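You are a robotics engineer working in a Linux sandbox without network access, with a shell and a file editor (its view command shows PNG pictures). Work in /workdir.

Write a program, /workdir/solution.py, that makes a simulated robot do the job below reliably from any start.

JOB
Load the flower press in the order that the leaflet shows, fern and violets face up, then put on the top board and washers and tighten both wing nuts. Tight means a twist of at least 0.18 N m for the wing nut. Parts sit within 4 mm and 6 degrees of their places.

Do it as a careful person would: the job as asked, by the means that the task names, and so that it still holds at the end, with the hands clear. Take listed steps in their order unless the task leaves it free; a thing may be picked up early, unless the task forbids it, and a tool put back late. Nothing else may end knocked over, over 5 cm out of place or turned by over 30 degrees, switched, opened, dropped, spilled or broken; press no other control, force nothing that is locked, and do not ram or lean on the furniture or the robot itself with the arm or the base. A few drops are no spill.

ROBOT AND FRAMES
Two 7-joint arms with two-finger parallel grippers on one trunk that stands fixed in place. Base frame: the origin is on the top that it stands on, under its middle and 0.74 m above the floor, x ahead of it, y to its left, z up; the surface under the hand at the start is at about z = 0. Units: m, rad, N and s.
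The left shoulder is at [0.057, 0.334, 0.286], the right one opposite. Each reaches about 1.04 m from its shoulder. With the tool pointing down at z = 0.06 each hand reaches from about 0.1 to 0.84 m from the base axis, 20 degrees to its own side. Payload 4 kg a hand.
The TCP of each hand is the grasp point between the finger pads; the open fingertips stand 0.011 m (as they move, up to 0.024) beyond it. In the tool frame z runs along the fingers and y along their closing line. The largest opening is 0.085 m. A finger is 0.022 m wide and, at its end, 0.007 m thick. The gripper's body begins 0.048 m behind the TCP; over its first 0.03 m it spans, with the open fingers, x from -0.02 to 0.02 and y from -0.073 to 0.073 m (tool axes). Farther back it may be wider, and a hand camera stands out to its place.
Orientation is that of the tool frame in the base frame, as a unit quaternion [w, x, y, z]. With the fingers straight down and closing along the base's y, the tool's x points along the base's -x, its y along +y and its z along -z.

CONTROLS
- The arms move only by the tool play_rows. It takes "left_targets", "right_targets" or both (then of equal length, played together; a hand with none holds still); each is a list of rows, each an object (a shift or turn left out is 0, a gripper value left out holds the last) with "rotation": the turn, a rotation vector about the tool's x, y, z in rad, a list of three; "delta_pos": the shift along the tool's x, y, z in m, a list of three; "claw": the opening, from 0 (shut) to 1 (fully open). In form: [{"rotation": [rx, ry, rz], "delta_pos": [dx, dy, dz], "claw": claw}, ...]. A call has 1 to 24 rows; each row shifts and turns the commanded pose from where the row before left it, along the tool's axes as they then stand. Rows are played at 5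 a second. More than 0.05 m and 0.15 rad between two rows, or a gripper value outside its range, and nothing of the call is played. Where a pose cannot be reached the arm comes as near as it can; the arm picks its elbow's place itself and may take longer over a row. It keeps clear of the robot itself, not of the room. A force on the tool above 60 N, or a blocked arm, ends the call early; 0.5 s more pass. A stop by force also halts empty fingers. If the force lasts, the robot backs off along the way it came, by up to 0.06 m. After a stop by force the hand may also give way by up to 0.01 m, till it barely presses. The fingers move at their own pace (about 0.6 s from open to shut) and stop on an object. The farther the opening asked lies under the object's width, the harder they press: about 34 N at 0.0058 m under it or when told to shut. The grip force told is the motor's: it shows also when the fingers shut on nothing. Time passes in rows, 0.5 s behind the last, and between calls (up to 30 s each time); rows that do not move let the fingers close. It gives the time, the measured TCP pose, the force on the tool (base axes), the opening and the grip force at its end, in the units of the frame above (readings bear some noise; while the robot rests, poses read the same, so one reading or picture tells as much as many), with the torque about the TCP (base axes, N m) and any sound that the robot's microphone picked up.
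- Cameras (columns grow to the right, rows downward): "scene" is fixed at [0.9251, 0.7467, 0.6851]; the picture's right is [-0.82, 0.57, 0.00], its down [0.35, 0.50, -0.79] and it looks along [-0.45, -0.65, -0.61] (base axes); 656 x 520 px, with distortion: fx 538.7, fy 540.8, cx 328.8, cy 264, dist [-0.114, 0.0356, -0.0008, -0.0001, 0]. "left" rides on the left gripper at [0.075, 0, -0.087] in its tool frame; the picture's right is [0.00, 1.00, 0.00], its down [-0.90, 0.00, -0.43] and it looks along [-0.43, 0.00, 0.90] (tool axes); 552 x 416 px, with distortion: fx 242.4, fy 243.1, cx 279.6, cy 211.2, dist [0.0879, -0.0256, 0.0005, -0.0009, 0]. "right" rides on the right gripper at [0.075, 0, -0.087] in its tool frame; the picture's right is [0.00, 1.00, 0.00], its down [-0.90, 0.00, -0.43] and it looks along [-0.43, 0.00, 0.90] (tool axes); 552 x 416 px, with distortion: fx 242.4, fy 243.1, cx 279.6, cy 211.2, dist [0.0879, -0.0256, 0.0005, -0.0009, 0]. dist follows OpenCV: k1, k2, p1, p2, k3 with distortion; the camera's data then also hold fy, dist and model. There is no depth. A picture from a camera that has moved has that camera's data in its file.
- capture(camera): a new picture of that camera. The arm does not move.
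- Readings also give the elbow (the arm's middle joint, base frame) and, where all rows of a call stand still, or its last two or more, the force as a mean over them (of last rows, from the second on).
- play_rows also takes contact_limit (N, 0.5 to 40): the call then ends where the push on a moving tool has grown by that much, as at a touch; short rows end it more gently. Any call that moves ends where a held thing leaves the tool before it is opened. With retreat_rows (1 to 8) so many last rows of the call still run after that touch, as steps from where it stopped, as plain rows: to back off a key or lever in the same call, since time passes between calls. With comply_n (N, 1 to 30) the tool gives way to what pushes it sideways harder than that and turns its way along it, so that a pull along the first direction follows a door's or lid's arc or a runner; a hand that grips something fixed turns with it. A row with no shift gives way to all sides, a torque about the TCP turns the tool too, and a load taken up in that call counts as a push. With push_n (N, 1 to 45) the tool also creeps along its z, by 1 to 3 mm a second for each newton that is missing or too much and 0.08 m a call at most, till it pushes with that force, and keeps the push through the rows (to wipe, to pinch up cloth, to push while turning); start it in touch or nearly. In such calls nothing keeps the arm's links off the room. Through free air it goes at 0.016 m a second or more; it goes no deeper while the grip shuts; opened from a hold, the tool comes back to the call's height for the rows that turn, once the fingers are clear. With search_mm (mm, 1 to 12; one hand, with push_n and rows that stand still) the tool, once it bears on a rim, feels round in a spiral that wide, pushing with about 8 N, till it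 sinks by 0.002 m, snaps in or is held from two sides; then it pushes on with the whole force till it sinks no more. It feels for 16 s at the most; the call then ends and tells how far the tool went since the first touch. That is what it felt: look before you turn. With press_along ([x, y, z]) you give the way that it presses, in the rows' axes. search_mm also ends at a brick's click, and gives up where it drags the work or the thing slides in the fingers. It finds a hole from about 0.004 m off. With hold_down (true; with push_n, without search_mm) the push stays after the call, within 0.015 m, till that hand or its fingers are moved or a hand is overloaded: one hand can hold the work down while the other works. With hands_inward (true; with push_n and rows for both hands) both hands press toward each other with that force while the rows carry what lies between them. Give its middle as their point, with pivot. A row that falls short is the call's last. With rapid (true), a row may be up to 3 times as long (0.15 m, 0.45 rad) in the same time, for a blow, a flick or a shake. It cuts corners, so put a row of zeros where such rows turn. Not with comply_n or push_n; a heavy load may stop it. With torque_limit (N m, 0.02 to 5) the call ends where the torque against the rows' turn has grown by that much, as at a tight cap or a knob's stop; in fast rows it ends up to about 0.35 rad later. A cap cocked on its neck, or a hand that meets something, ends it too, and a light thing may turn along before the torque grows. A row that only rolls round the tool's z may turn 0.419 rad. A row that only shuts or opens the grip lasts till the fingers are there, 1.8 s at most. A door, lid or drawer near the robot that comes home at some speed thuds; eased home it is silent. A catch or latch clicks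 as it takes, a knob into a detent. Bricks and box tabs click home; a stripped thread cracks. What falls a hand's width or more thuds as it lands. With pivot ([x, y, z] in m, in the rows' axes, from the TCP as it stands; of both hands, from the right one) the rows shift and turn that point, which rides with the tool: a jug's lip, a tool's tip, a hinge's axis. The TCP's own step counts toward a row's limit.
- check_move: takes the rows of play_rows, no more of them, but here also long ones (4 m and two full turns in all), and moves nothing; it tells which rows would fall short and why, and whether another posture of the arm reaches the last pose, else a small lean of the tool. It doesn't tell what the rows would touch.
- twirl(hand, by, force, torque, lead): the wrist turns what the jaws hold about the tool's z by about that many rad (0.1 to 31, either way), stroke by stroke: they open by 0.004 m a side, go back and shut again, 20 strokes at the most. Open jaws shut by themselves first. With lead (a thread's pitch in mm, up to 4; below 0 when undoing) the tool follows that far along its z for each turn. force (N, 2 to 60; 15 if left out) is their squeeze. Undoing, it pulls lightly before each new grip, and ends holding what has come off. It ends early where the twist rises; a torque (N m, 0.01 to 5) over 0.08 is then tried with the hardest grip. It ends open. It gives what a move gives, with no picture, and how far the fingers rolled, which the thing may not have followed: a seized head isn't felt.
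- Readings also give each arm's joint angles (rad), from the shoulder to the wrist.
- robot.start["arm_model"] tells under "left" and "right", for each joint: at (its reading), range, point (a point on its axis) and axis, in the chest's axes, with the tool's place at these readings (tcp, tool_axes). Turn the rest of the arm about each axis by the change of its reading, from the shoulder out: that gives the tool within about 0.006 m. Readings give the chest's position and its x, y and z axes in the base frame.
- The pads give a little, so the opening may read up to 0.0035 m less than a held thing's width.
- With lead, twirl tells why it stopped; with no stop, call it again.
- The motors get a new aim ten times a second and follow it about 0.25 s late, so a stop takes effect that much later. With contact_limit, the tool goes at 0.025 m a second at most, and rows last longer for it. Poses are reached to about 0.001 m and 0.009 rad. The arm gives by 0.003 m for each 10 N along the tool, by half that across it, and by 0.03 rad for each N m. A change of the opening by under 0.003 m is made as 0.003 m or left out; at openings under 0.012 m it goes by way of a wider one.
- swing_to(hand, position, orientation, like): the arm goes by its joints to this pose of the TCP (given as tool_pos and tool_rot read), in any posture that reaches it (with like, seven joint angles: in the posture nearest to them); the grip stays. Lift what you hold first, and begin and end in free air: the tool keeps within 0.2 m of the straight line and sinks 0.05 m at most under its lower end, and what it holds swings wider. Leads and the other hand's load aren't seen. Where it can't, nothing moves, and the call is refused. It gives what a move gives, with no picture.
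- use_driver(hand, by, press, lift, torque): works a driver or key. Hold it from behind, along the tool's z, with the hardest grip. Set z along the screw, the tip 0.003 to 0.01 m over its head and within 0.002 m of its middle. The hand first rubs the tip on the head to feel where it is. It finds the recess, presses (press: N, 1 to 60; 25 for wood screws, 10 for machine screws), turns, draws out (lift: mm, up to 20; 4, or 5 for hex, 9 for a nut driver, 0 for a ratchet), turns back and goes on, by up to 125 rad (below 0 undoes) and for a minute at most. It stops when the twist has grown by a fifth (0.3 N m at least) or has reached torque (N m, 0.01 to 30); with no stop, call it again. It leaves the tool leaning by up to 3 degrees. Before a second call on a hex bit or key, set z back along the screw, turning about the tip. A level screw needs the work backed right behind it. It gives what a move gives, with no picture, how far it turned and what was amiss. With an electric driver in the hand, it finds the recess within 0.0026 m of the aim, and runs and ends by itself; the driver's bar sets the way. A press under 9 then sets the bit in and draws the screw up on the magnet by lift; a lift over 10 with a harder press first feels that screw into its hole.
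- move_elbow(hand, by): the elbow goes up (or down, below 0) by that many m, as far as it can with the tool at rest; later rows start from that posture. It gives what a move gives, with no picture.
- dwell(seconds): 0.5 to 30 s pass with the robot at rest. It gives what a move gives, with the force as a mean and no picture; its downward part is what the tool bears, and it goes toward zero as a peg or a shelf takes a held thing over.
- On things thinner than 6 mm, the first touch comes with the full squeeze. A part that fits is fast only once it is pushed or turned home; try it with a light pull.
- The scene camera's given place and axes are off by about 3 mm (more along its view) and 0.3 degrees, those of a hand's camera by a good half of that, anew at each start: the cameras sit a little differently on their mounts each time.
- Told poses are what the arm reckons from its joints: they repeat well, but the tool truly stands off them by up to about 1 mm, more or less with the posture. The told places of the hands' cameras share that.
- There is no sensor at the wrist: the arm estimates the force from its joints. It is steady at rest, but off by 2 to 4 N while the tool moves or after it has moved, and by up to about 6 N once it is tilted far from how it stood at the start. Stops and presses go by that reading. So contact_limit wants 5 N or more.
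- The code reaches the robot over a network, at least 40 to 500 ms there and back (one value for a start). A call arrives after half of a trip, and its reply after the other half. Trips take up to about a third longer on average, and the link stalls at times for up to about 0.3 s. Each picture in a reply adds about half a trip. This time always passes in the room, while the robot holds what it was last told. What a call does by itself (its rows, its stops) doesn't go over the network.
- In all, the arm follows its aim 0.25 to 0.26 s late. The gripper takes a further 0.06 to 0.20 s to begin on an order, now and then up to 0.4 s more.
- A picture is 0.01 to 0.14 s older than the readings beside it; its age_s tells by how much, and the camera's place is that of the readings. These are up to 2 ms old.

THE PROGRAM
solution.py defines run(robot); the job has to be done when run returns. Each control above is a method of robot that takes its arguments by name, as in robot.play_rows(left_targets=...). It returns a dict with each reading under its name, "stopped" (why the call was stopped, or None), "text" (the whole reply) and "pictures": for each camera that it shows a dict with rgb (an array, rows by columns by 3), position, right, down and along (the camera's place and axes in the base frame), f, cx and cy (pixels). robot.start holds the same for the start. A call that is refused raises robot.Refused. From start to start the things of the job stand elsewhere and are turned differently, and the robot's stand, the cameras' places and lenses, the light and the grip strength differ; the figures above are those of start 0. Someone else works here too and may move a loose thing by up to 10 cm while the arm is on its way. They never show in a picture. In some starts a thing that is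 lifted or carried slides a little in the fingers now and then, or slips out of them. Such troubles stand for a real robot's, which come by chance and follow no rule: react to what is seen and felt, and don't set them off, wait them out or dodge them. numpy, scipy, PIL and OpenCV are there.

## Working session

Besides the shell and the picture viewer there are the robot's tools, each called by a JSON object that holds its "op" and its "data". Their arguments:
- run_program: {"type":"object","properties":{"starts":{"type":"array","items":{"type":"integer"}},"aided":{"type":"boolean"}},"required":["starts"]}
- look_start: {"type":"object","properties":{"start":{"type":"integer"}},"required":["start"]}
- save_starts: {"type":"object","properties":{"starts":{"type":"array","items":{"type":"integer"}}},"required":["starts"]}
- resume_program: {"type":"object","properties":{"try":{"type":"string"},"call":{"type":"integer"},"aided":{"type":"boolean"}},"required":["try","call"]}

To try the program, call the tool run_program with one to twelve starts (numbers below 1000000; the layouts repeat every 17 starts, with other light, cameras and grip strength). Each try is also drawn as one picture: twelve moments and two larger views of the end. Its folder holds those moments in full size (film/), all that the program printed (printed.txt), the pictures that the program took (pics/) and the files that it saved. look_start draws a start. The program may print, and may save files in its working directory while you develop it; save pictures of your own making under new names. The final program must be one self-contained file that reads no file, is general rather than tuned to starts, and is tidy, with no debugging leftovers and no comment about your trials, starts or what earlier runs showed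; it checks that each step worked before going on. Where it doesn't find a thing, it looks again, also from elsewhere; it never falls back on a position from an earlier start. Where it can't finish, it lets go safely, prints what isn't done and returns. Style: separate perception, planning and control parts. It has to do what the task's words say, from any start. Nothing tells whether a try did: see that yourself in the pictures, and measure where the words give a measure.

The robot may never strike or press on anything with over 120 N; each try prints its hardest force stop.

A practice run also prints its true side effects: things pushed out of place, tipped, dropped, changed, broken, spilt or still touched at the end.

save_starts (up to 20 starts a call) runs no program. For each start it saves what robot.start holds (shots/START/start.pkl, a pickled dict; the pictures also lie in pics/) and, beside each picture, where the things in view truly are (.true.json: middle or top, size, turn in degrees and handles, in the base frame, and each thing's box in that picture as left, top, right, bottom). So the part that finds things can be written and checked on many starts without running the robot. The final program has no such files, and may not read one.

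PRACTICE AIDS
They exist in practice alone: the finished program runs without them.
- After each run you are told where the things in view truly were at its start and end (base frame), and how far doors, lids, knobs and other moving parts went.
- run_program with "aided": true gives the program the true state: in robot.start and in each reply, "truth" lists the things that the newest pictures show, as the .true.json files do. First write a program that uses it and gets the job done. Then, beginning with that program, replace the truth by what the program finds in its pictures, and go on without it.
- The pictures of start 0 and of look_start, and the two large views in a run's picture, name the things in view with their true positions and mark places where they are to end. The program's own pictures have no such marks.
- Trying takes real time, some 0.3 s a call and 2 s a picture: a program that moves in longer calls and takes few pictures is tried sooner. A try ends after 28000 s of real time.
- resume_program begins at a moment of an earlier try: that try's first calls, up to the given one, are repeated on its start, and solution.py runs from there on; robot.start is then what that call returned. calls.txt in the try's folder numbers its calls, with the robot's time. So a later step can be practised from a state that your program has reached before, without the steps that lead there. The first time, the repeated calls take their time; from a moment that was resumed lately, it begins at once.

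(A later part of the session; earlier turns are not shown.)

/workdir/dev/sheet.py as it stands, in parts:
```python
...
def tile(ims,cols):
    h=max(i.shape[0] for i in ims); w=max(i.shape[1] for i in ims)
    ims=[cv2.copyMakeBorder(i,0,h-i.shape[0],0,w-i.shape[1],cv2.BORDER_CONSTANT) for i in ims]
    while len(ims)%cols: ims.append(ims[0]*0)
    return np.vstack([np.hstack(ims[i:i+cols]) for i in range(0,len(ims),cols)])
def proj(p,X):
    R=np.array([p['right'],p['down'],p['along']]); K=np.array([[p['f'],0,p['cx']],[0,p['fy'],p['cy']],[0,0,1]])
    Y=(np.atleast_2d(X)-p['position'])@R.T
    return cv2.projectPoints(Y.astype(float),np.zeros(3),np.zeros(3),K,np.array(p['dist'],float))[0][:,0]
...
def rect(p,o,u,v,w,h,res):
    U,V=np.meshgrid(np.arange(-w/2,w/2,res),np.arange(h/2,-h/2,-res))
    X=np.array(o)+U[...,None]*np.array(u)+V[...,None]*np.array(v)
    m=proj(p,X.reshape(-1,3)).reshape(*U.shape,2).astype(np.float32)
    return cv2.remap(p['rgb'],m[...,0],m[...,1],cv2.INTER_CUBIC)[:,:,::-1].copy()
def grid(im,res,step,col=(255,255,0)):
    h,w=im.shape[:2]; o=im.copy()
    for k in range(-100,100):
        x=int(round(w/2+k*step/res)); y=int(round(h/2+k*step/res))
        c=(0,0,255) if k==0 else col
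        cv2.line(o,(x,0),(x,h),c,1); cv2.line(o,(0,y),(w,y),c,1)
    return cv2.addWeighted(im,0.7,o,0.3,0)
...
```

View /workdir/dev/a.png

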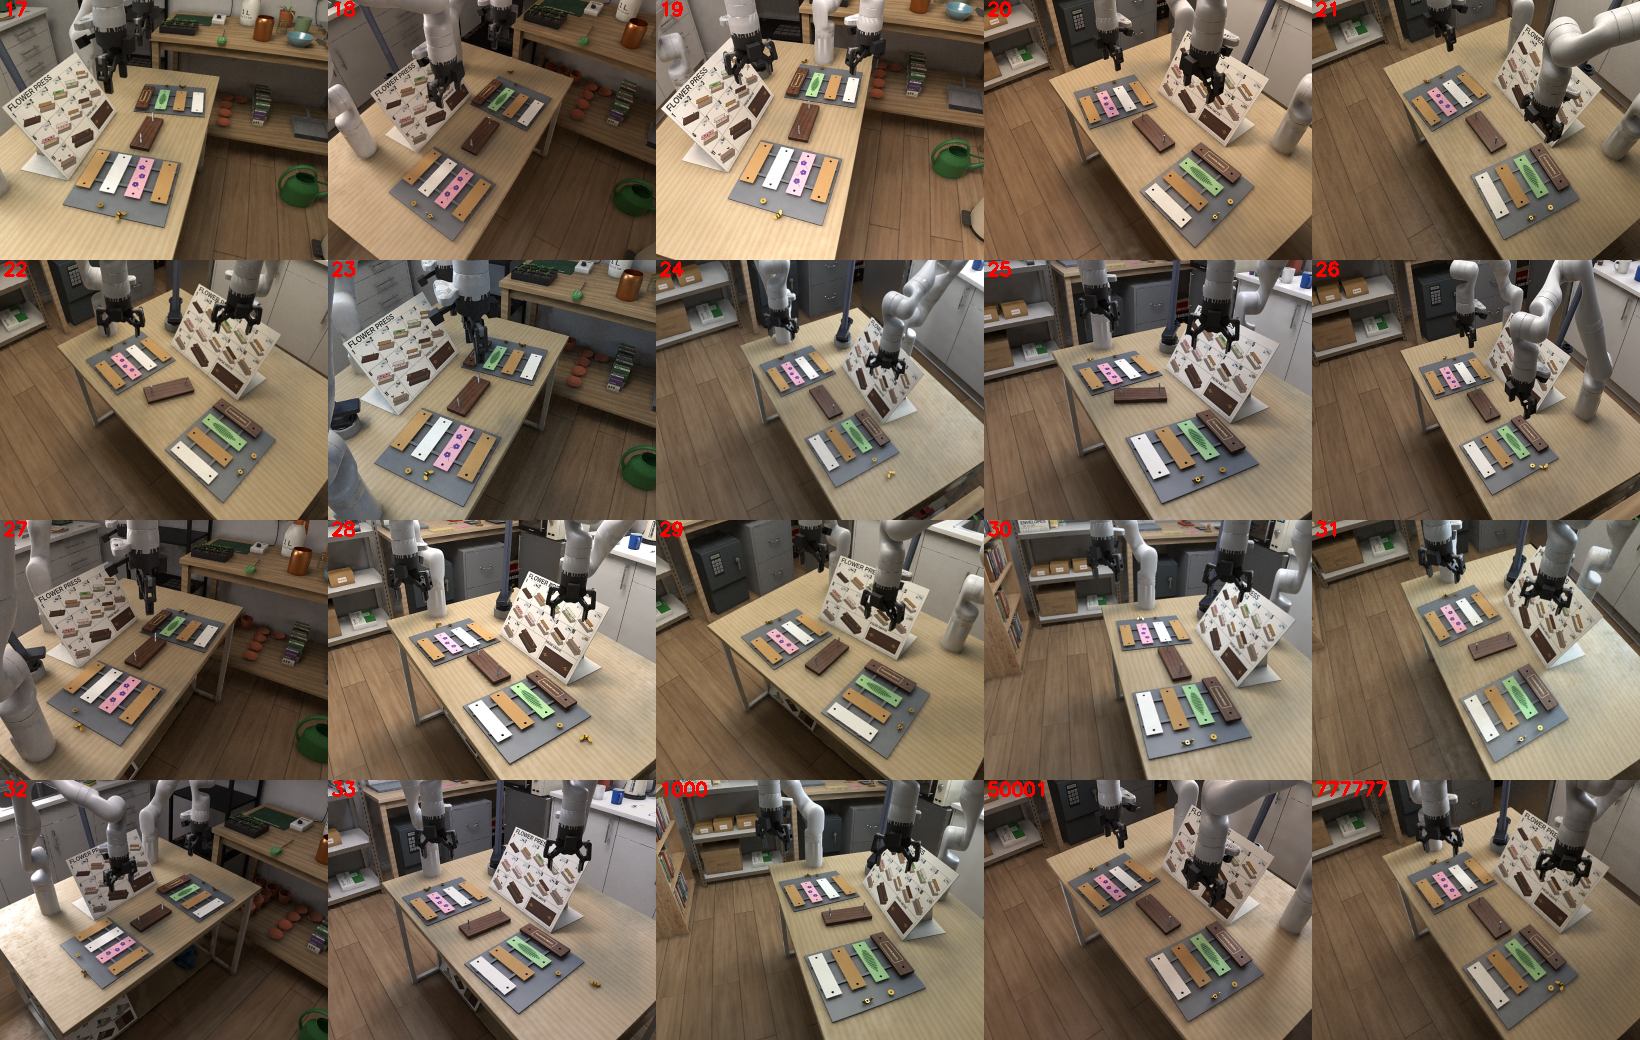

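```bash
cd /workdir; cat > dev/col.py <<'E'
import sys,pickle,json,glob,numpy as np,cv2
sys.path.insert(0,'dev')
from sheet import *
def H(a): return np.array([np.cos(a),np.sin(a),0])
def samp(p,X):
    u=proj(p,X); d=(np.atleast_2d(X)-p['position'])@p['along']
    h,w=p['rgb'].shape[:2]
    ok=(u[:,0]>2)&(u[:,0]<w-2)&(u[:,1]>2)&(u[:,1]<h-2)&(d>0.05)
    if ok.mean()<0.7: return None
    u=u[ok].round().astype(int); c=p['rgb'][u[:,1],u[:,0]].astype(float)
    return np.median(c,0)
def feats(c):
    l=np.log(c+4); return np.array([l[0]-l[1],l[1]-l[2],l.mean()])
rows=[]
def do(p,T,tag):
    g=np.array([(x,y,0) for x in np.arange(0.2,0.7,0.01) for y in np.arange(-0.45,0.45,0.01)])
    pr=[t for t in T if t['name']=='press base']
    if not pr: return
    c=np.array(pr[0]['centre'])*[1,1,0]; a=np.radians(pr[0]['yaw'])
    tab=samp(p,np.array([c+H(a)*u+H(a+np.pi/2)*v for u in np.linspace(-.06,.06,7) for v in(-.075,.075)]))
    if tab is None or tab.mean()<50: return
    for t in T:
        n=t['name']; c=np.array(t['centre']); a=np.radians(t['yaw']); c[2]=t['foot_top_z'][1]
        if 'blotter' in n or 'vent' in n or 'board' in n or 'base' in n:
            if 'base' in n: c[2]=0.02
            X=[c+H(a)*u+H(a+np.pi/2)*v for u in(-.078,-.07,-.062,.062,.07,.078) for v in(-.016,.016)]
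        elif 'rack' in n:
            c[2]=0.006; X=[c+H(a)*u+H(a+np.pi/2)*v for u in(-.115,-.105,.105,.115) for v in np.linspace(-.13,.13,9)]
        elif 'washer' in n: X=[c+0.006*H(k) for k in range(12)]
        else: continue
        s=samp(p,np.array(X))
        if s is not None and s.mean()>18: rows.append((tag,n.split('(')[0],feats(s),feats(tab),s))
    rows.append((tag,'table',feats(tab),feats(tab),tab))
for d in sorted(glob.glob('shots/*')):
    s=pickle.load(open(d+'/start.pkl','rb'))
    T=json.load(open(d+'/pics/000_scene.true.json'))['things']
    do(s['pictures']['scene'],T,'scene')
    for c in('left','right'): do(s['pictures'][c],json.load(open(d+f'/pics/000_{c}.true.json'))['things'],'hand')
for d in glob.glob('runs/010*'):
    for tag,c,r,rd in pickle.load(open(d+'/log.pkl','rb')):
        if tag in('survey','press'): do(r['pictures'][c],r['truth'],'hand')
np.set_printoptions(precision=2,suppress=True,linewidth=200)
for n in sorted({r[1] for r in rows}):
  for tag in('scene','hand'):
    F=np.array([r[2] for r in rows if r[1]==n and r[0]==tag]); G=np.array([r[2]-r[3] for r in rows if r[1]==n and r[0]==tag])
    if len(F): print(f'{n:16s}{tag:6s}{len(F):4d}','abs',*np.percentile(F,[3,50,97],axis=0).T,' rel',*np.percentile(G,[3,50,97],axis=0).T)
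E
python3 dev/col.py
```

```text
cover blotter   scene   74 abs [-0.01  0.03  0.09] [-0.    0.05  0.1 ] [5.11 5.42 5.56]  rel [-0.15 -0.11 -0.09] [-0.25 -0.2  -0.17] [0.28 0.43 0.66]
cover blotter   hand    93 abs [-0.04  0.03  0.15] [-0.01  0.05  0.12] [3.55 5.37 5.54]  rel [-0.16 -0.11 -0.05] [-0.27 -0.21 -0.15] [-1.49  0.4   0.71]
fern blotter    scene   37 abs [-0.24 -0.19 -0.15] [0.24 0.32 0.39] [4.84 5.06 5.31]  rel [-0.38 -0.34 -0.3 ] [0.03 0.08 0.12] [-0.02  0.07  0.33]
fern blotter    hand    64 abs [-0.26 -0.2  -0.08] [0.21 0.35 0.43] [4.25 5.06 5.28]  rel [-0.38 -0.34 -0.23] [-0.02  0.08  0.12] [-0.62  0.08  0.3 ]
left sheet rack scene   37 abs [-0.05  0.    0.08] [-0.08  0.    0.07] [4.43 4.67 4.97]  rel [-0.17 -0.14 -0.08] [-0.3  -0.25 -0.2 ] [-0.47 -0.33  0.21]
left sheet rack hand    23 abs [-0.04  0.01  0.1 ] [-0.01  0.04  0.09] [4.57 4.83 4.95]  rel [-0.19 -0.14 -0.08] [-0.31 -0.25 -0.17] [-0.21 -0.15  0.07]
press base      scene   37 abs [0.19 0.25 0.38] [0.06 0.14 0.26] [3.85 4.39 4.69]  rel [0.06 0.12 0.2 ] [-0.15 -0.1  -0.01] [-0.78 -0.58 -0.46]
press base      hand   114 abs [0.2  0.27 0.37] [0.1  0.17 0.26] [4.01 4.41 4.71]  rel [0.06 0.12 0.18] [-0.15 -0.1  -0.04] [-0.69 -0.56 -0.33]
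right sheet rackscene   37 abs [-0.05  0.01  0.07] [-0.05  0.03  0.1 ] [4.22 4.74 4.95]  rel [-0.19 -0.14 -0.11] [-0.28 -0.23 -0.14] [-0.54 -0.28  0.04]
right sheet rackhand    54 abs [-0.06  0.01  0.1 ] [-0.07  0.02  0.1 ] [4.21 4.53 4.77]  rel [-0.2  -0.14 -0.09] [-0.3  -0.24 -0.16] [-0.74 -0.46 -0.13]
table           scene   37 abs [0.09 0.14 0.2 ] [0.17 0.25 0.3 ] [4.63 4.99 5.23]  rel [0. 0. 0.] [0. 0. 0.] [0. 0. 0.]
table           hand   117 abs [0.09 0.16 0.21] [0.18 0.27 0.33] [4.56 4.97 5.22]  rel [0. 0. 0.] [0. 0. 0.] [0. 0. 0.]
top board       scene   37 abs [0.14 0.23 0.42] [0.04 0.12 0.31] [3.84 4.47 4.66]  rel [-0.01  0.1   0.25] [-0.21 -0.12  0.07] [-0.87 -0.57 -0.26]
top board       hand    53 abs [0.09 0.31 0.45] [0.1  0.2  0.35] [3.31 4.26 4.65]  rel [-0.09  0.17  0.27] [-0.14 -0.06  0.06] [-1.43 -0.7  -0.31]
vent card       scene  111 abs [0.19 0.25 0.31] [0.3  0.41 0.48] [4.61 4.9  5.17]  rel [0.06 0.11 0.14] [0.09 0.16 0.21] [-0.22 -0.07  0.16]
vent card       hand   138 abs [0.19 0.26 0.32] [0.33 0.43 0.51] [4.39 4.88 5.11]  rel [0.04 0.11 0.14] [0.09 0.17 0.22] [-0.56 -0.11  0.13]
violet blotter  scene   37 abs [0.12 0.28 0.36] [-0.11 -0.06 -0.01] [5.   5.28 5.49]  rel [-0.03  0.14  0.18] [-0.34 -0.31 -0.27] [0.18 0.29 0.58]
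violet blotter  hand    42 abs [0.13 0.29 0.36] [-0.09 -0.05  0.  ] [4.86 5.26 5.5 ]  rel [-0.    0.14  0.18] [-0.36 -0.32 -0.26] [-0.11  0.31  0.56]
washer          scene   71 abs [-0.01  0.15  0.25] [0.03 0.36 0.63] [3.89 4.64 5.1 ]  rel [-0.16  0.01  0.1 ] [-0.2   0.1   0.38] [-0.88 -0.31  0.18]
washer          hand    84 abs [0.   0.21 0.32] [0.09 0.43 0.76] [3.8  4.17 5.47]  rel [-0.15  0.07  0.14] [-0.14  0.17  0.51] [-1.15 -0.74  0.48]
```

```bash
cd /workdir; cat > dev/leaf2.py <<'E'
import sys,pickle,numpy as np,cv2
sys.path.insert(0,'dev')
from sheet import *
def H(a): return np.array([np.cos(a),np.sin(a),0])
ims=[]
for s in (2,5,8,9,13,15):
    tag,c,r,rd=pickle.load(open(f'runs/010_start{s}/log.pkl','rb'))[0]
    t=[t for t in r['truth'] if 'leaflet' in t['name']][0]; a=np.radians(t['yaw']); u=H(a); f=H(a-np.pi/2); v=-f*.5+np.array([0,0,.866])
    o=np.array([*t['centre'][:2],0])+f*0.0965
    im=rect(r['pictures']['scene'],o+v*0.15,u,v,0.48,0.36,0.0009)
    ims.append(grid(im,0.0009,0.05) if s in(2,9) else im)
cv2.imwrite('dev/a.png',tile(ims,3))
E
python3 dev/leaf2.py
```

```text
Traceback (most recent call last):
  File "/workdir/dev/leaf2.py", line 8, in <module>
    t=[t for t in r['truth'] if 'leaflet' in t['name']][0]; a=np.radians(t['yaw']); u=H(a); f=H(a-np.pi/2); v=-f*.5+np.array([0,0,.866])
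      ~~~~~~~~~~~~~~~~~~~~~~~~~~~~~~~~~~~~~~~~~~~~~~~~~^^^
IndexError: list index out of range
```

View /workdir/dev/a.png

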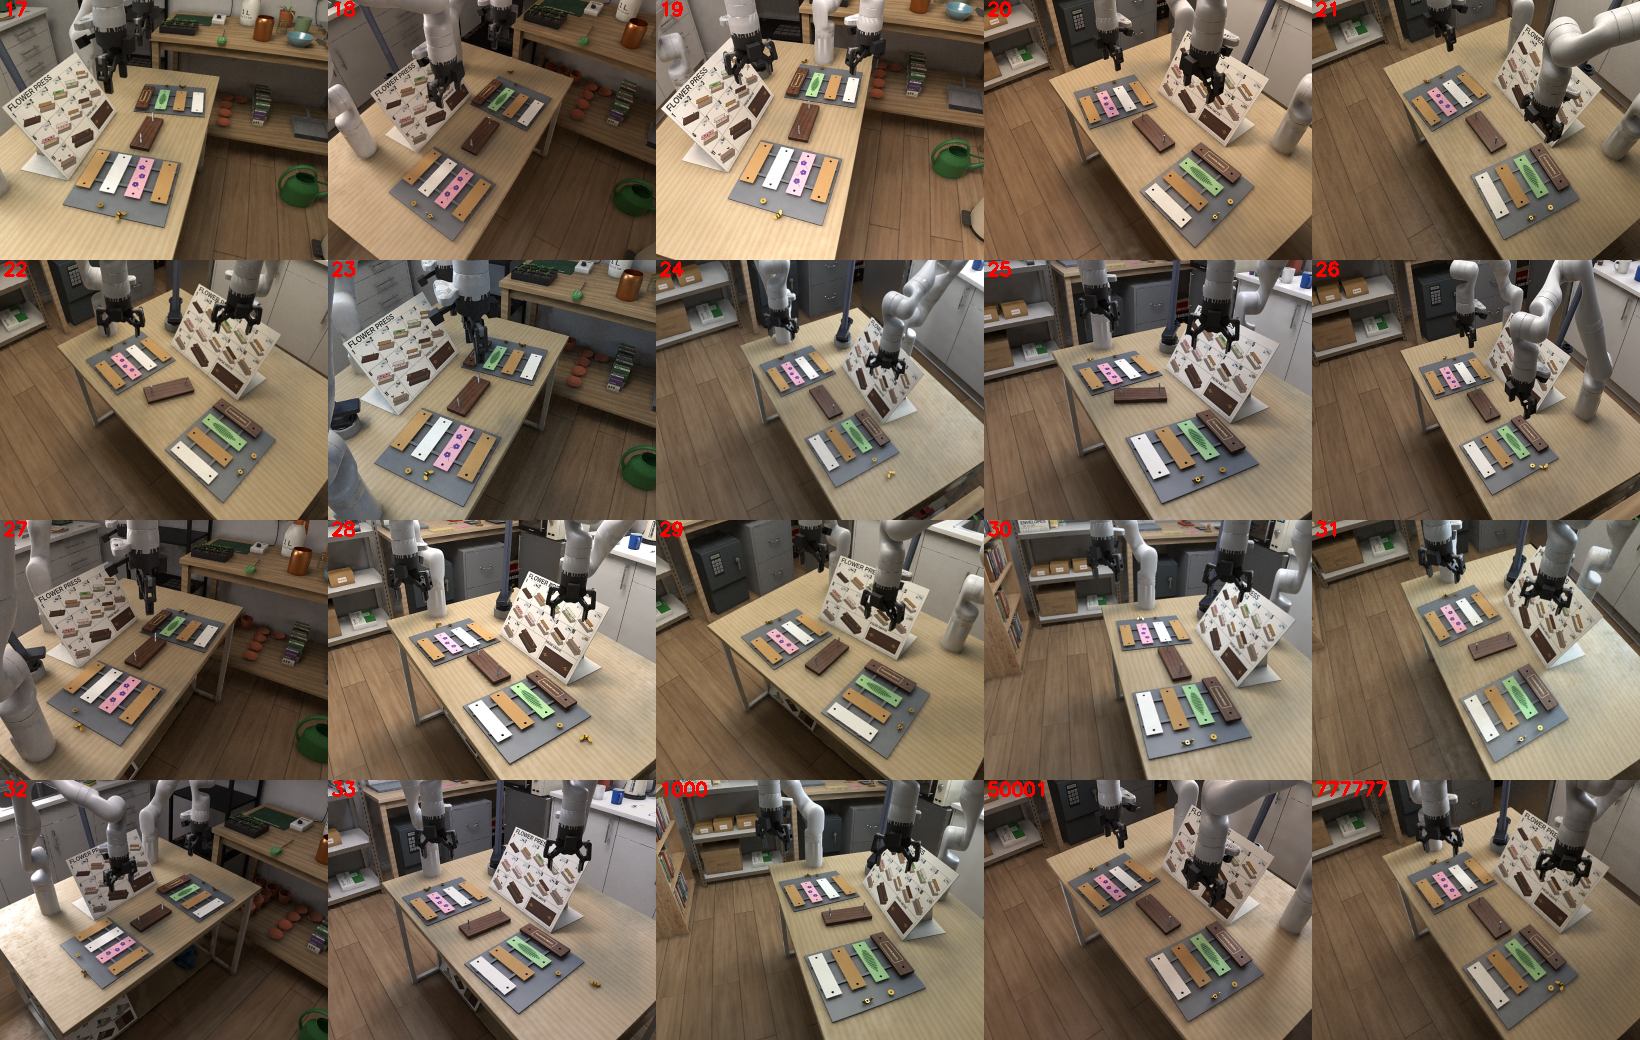

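```bash
cd /workdir; cat > dev/truth.py <<'E'
import json,glob,numpy as np
def truth(s):
    T={}
    for g in sorted(glob.glob(f'/workdir/shots/{s}/pics/*.true.json')):
        for t in json.load(open(g))['things']: T[(t['name'],tuple(t['centre']))]=t
    return list(T.values())
E
sed -i "s/for t in r\['truth'\] if/for t in truth(s) if/; s/^from sheet import \*/from sheet import *\nfrom truth import truth/" dev/leaf2.py; python3 dev/leaf2.py; python3 -c "
import sys; sys.path.insert(0,'dev')
from truth import truth
for t in truth(2): print(t['name'],t['centre'],t['size'],t['yaw'])"
```

```text
press base [0.403, 0.021, 0.032] [0.196, 0.076, 0.063] 135.0
vent card [0.671, -0.053, 0.016] [0.172, 0.05, 0.003] 132.0
fern blotter [0.225, 0.178, 0.015] [0.172, 0.05, 0.002] 135.0
cover blotter [0.549, -0.163, 0.015] [0.172, 0.05, 0.002] 132.0
vent card [0.488, -0.217, 0.016] [0.172, 0.05, 0.003] 132.0
violet blotter [0.61, -0.108, 0.015] [0.172, 0.05, 0.002] 132.0
cover blotter [0.34, 0.295, 0.015] [0.172, 0.05, 0.002] 135.0
vent card [0.282, 0.236, 0.016] [0.172, 0.05, 0.003] 135.0
top board [0.167, 0.119, 0.02] [0.196, 0.054, 0.012] 135.0
washer [0.639, -0.261, 0.015] [0.018, 0.018, 0.002] 132.0
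washer [0.13, 0.272, 0.015] [0.018, 0.018, 0.002] 135.0
wing nut [0.703, -0.243, 0.007] [0.036, 0.014, 0.019] -84.0
wing nut [0.026, 0.235, 0.007] [0.036, 0.014, 0.019] -76.0
flower press leaflet [0.259, -0.231, 0.133] [0.42, 0.193, 0.265] 133.0
left sheet rack [0.597, -0.154, 0.009] [0.26, 0.316, 0.018] 132.0
right sheet rack [0.235, 0.225, 0.009] [0.26, 0.316, 0.018] 135.0
```

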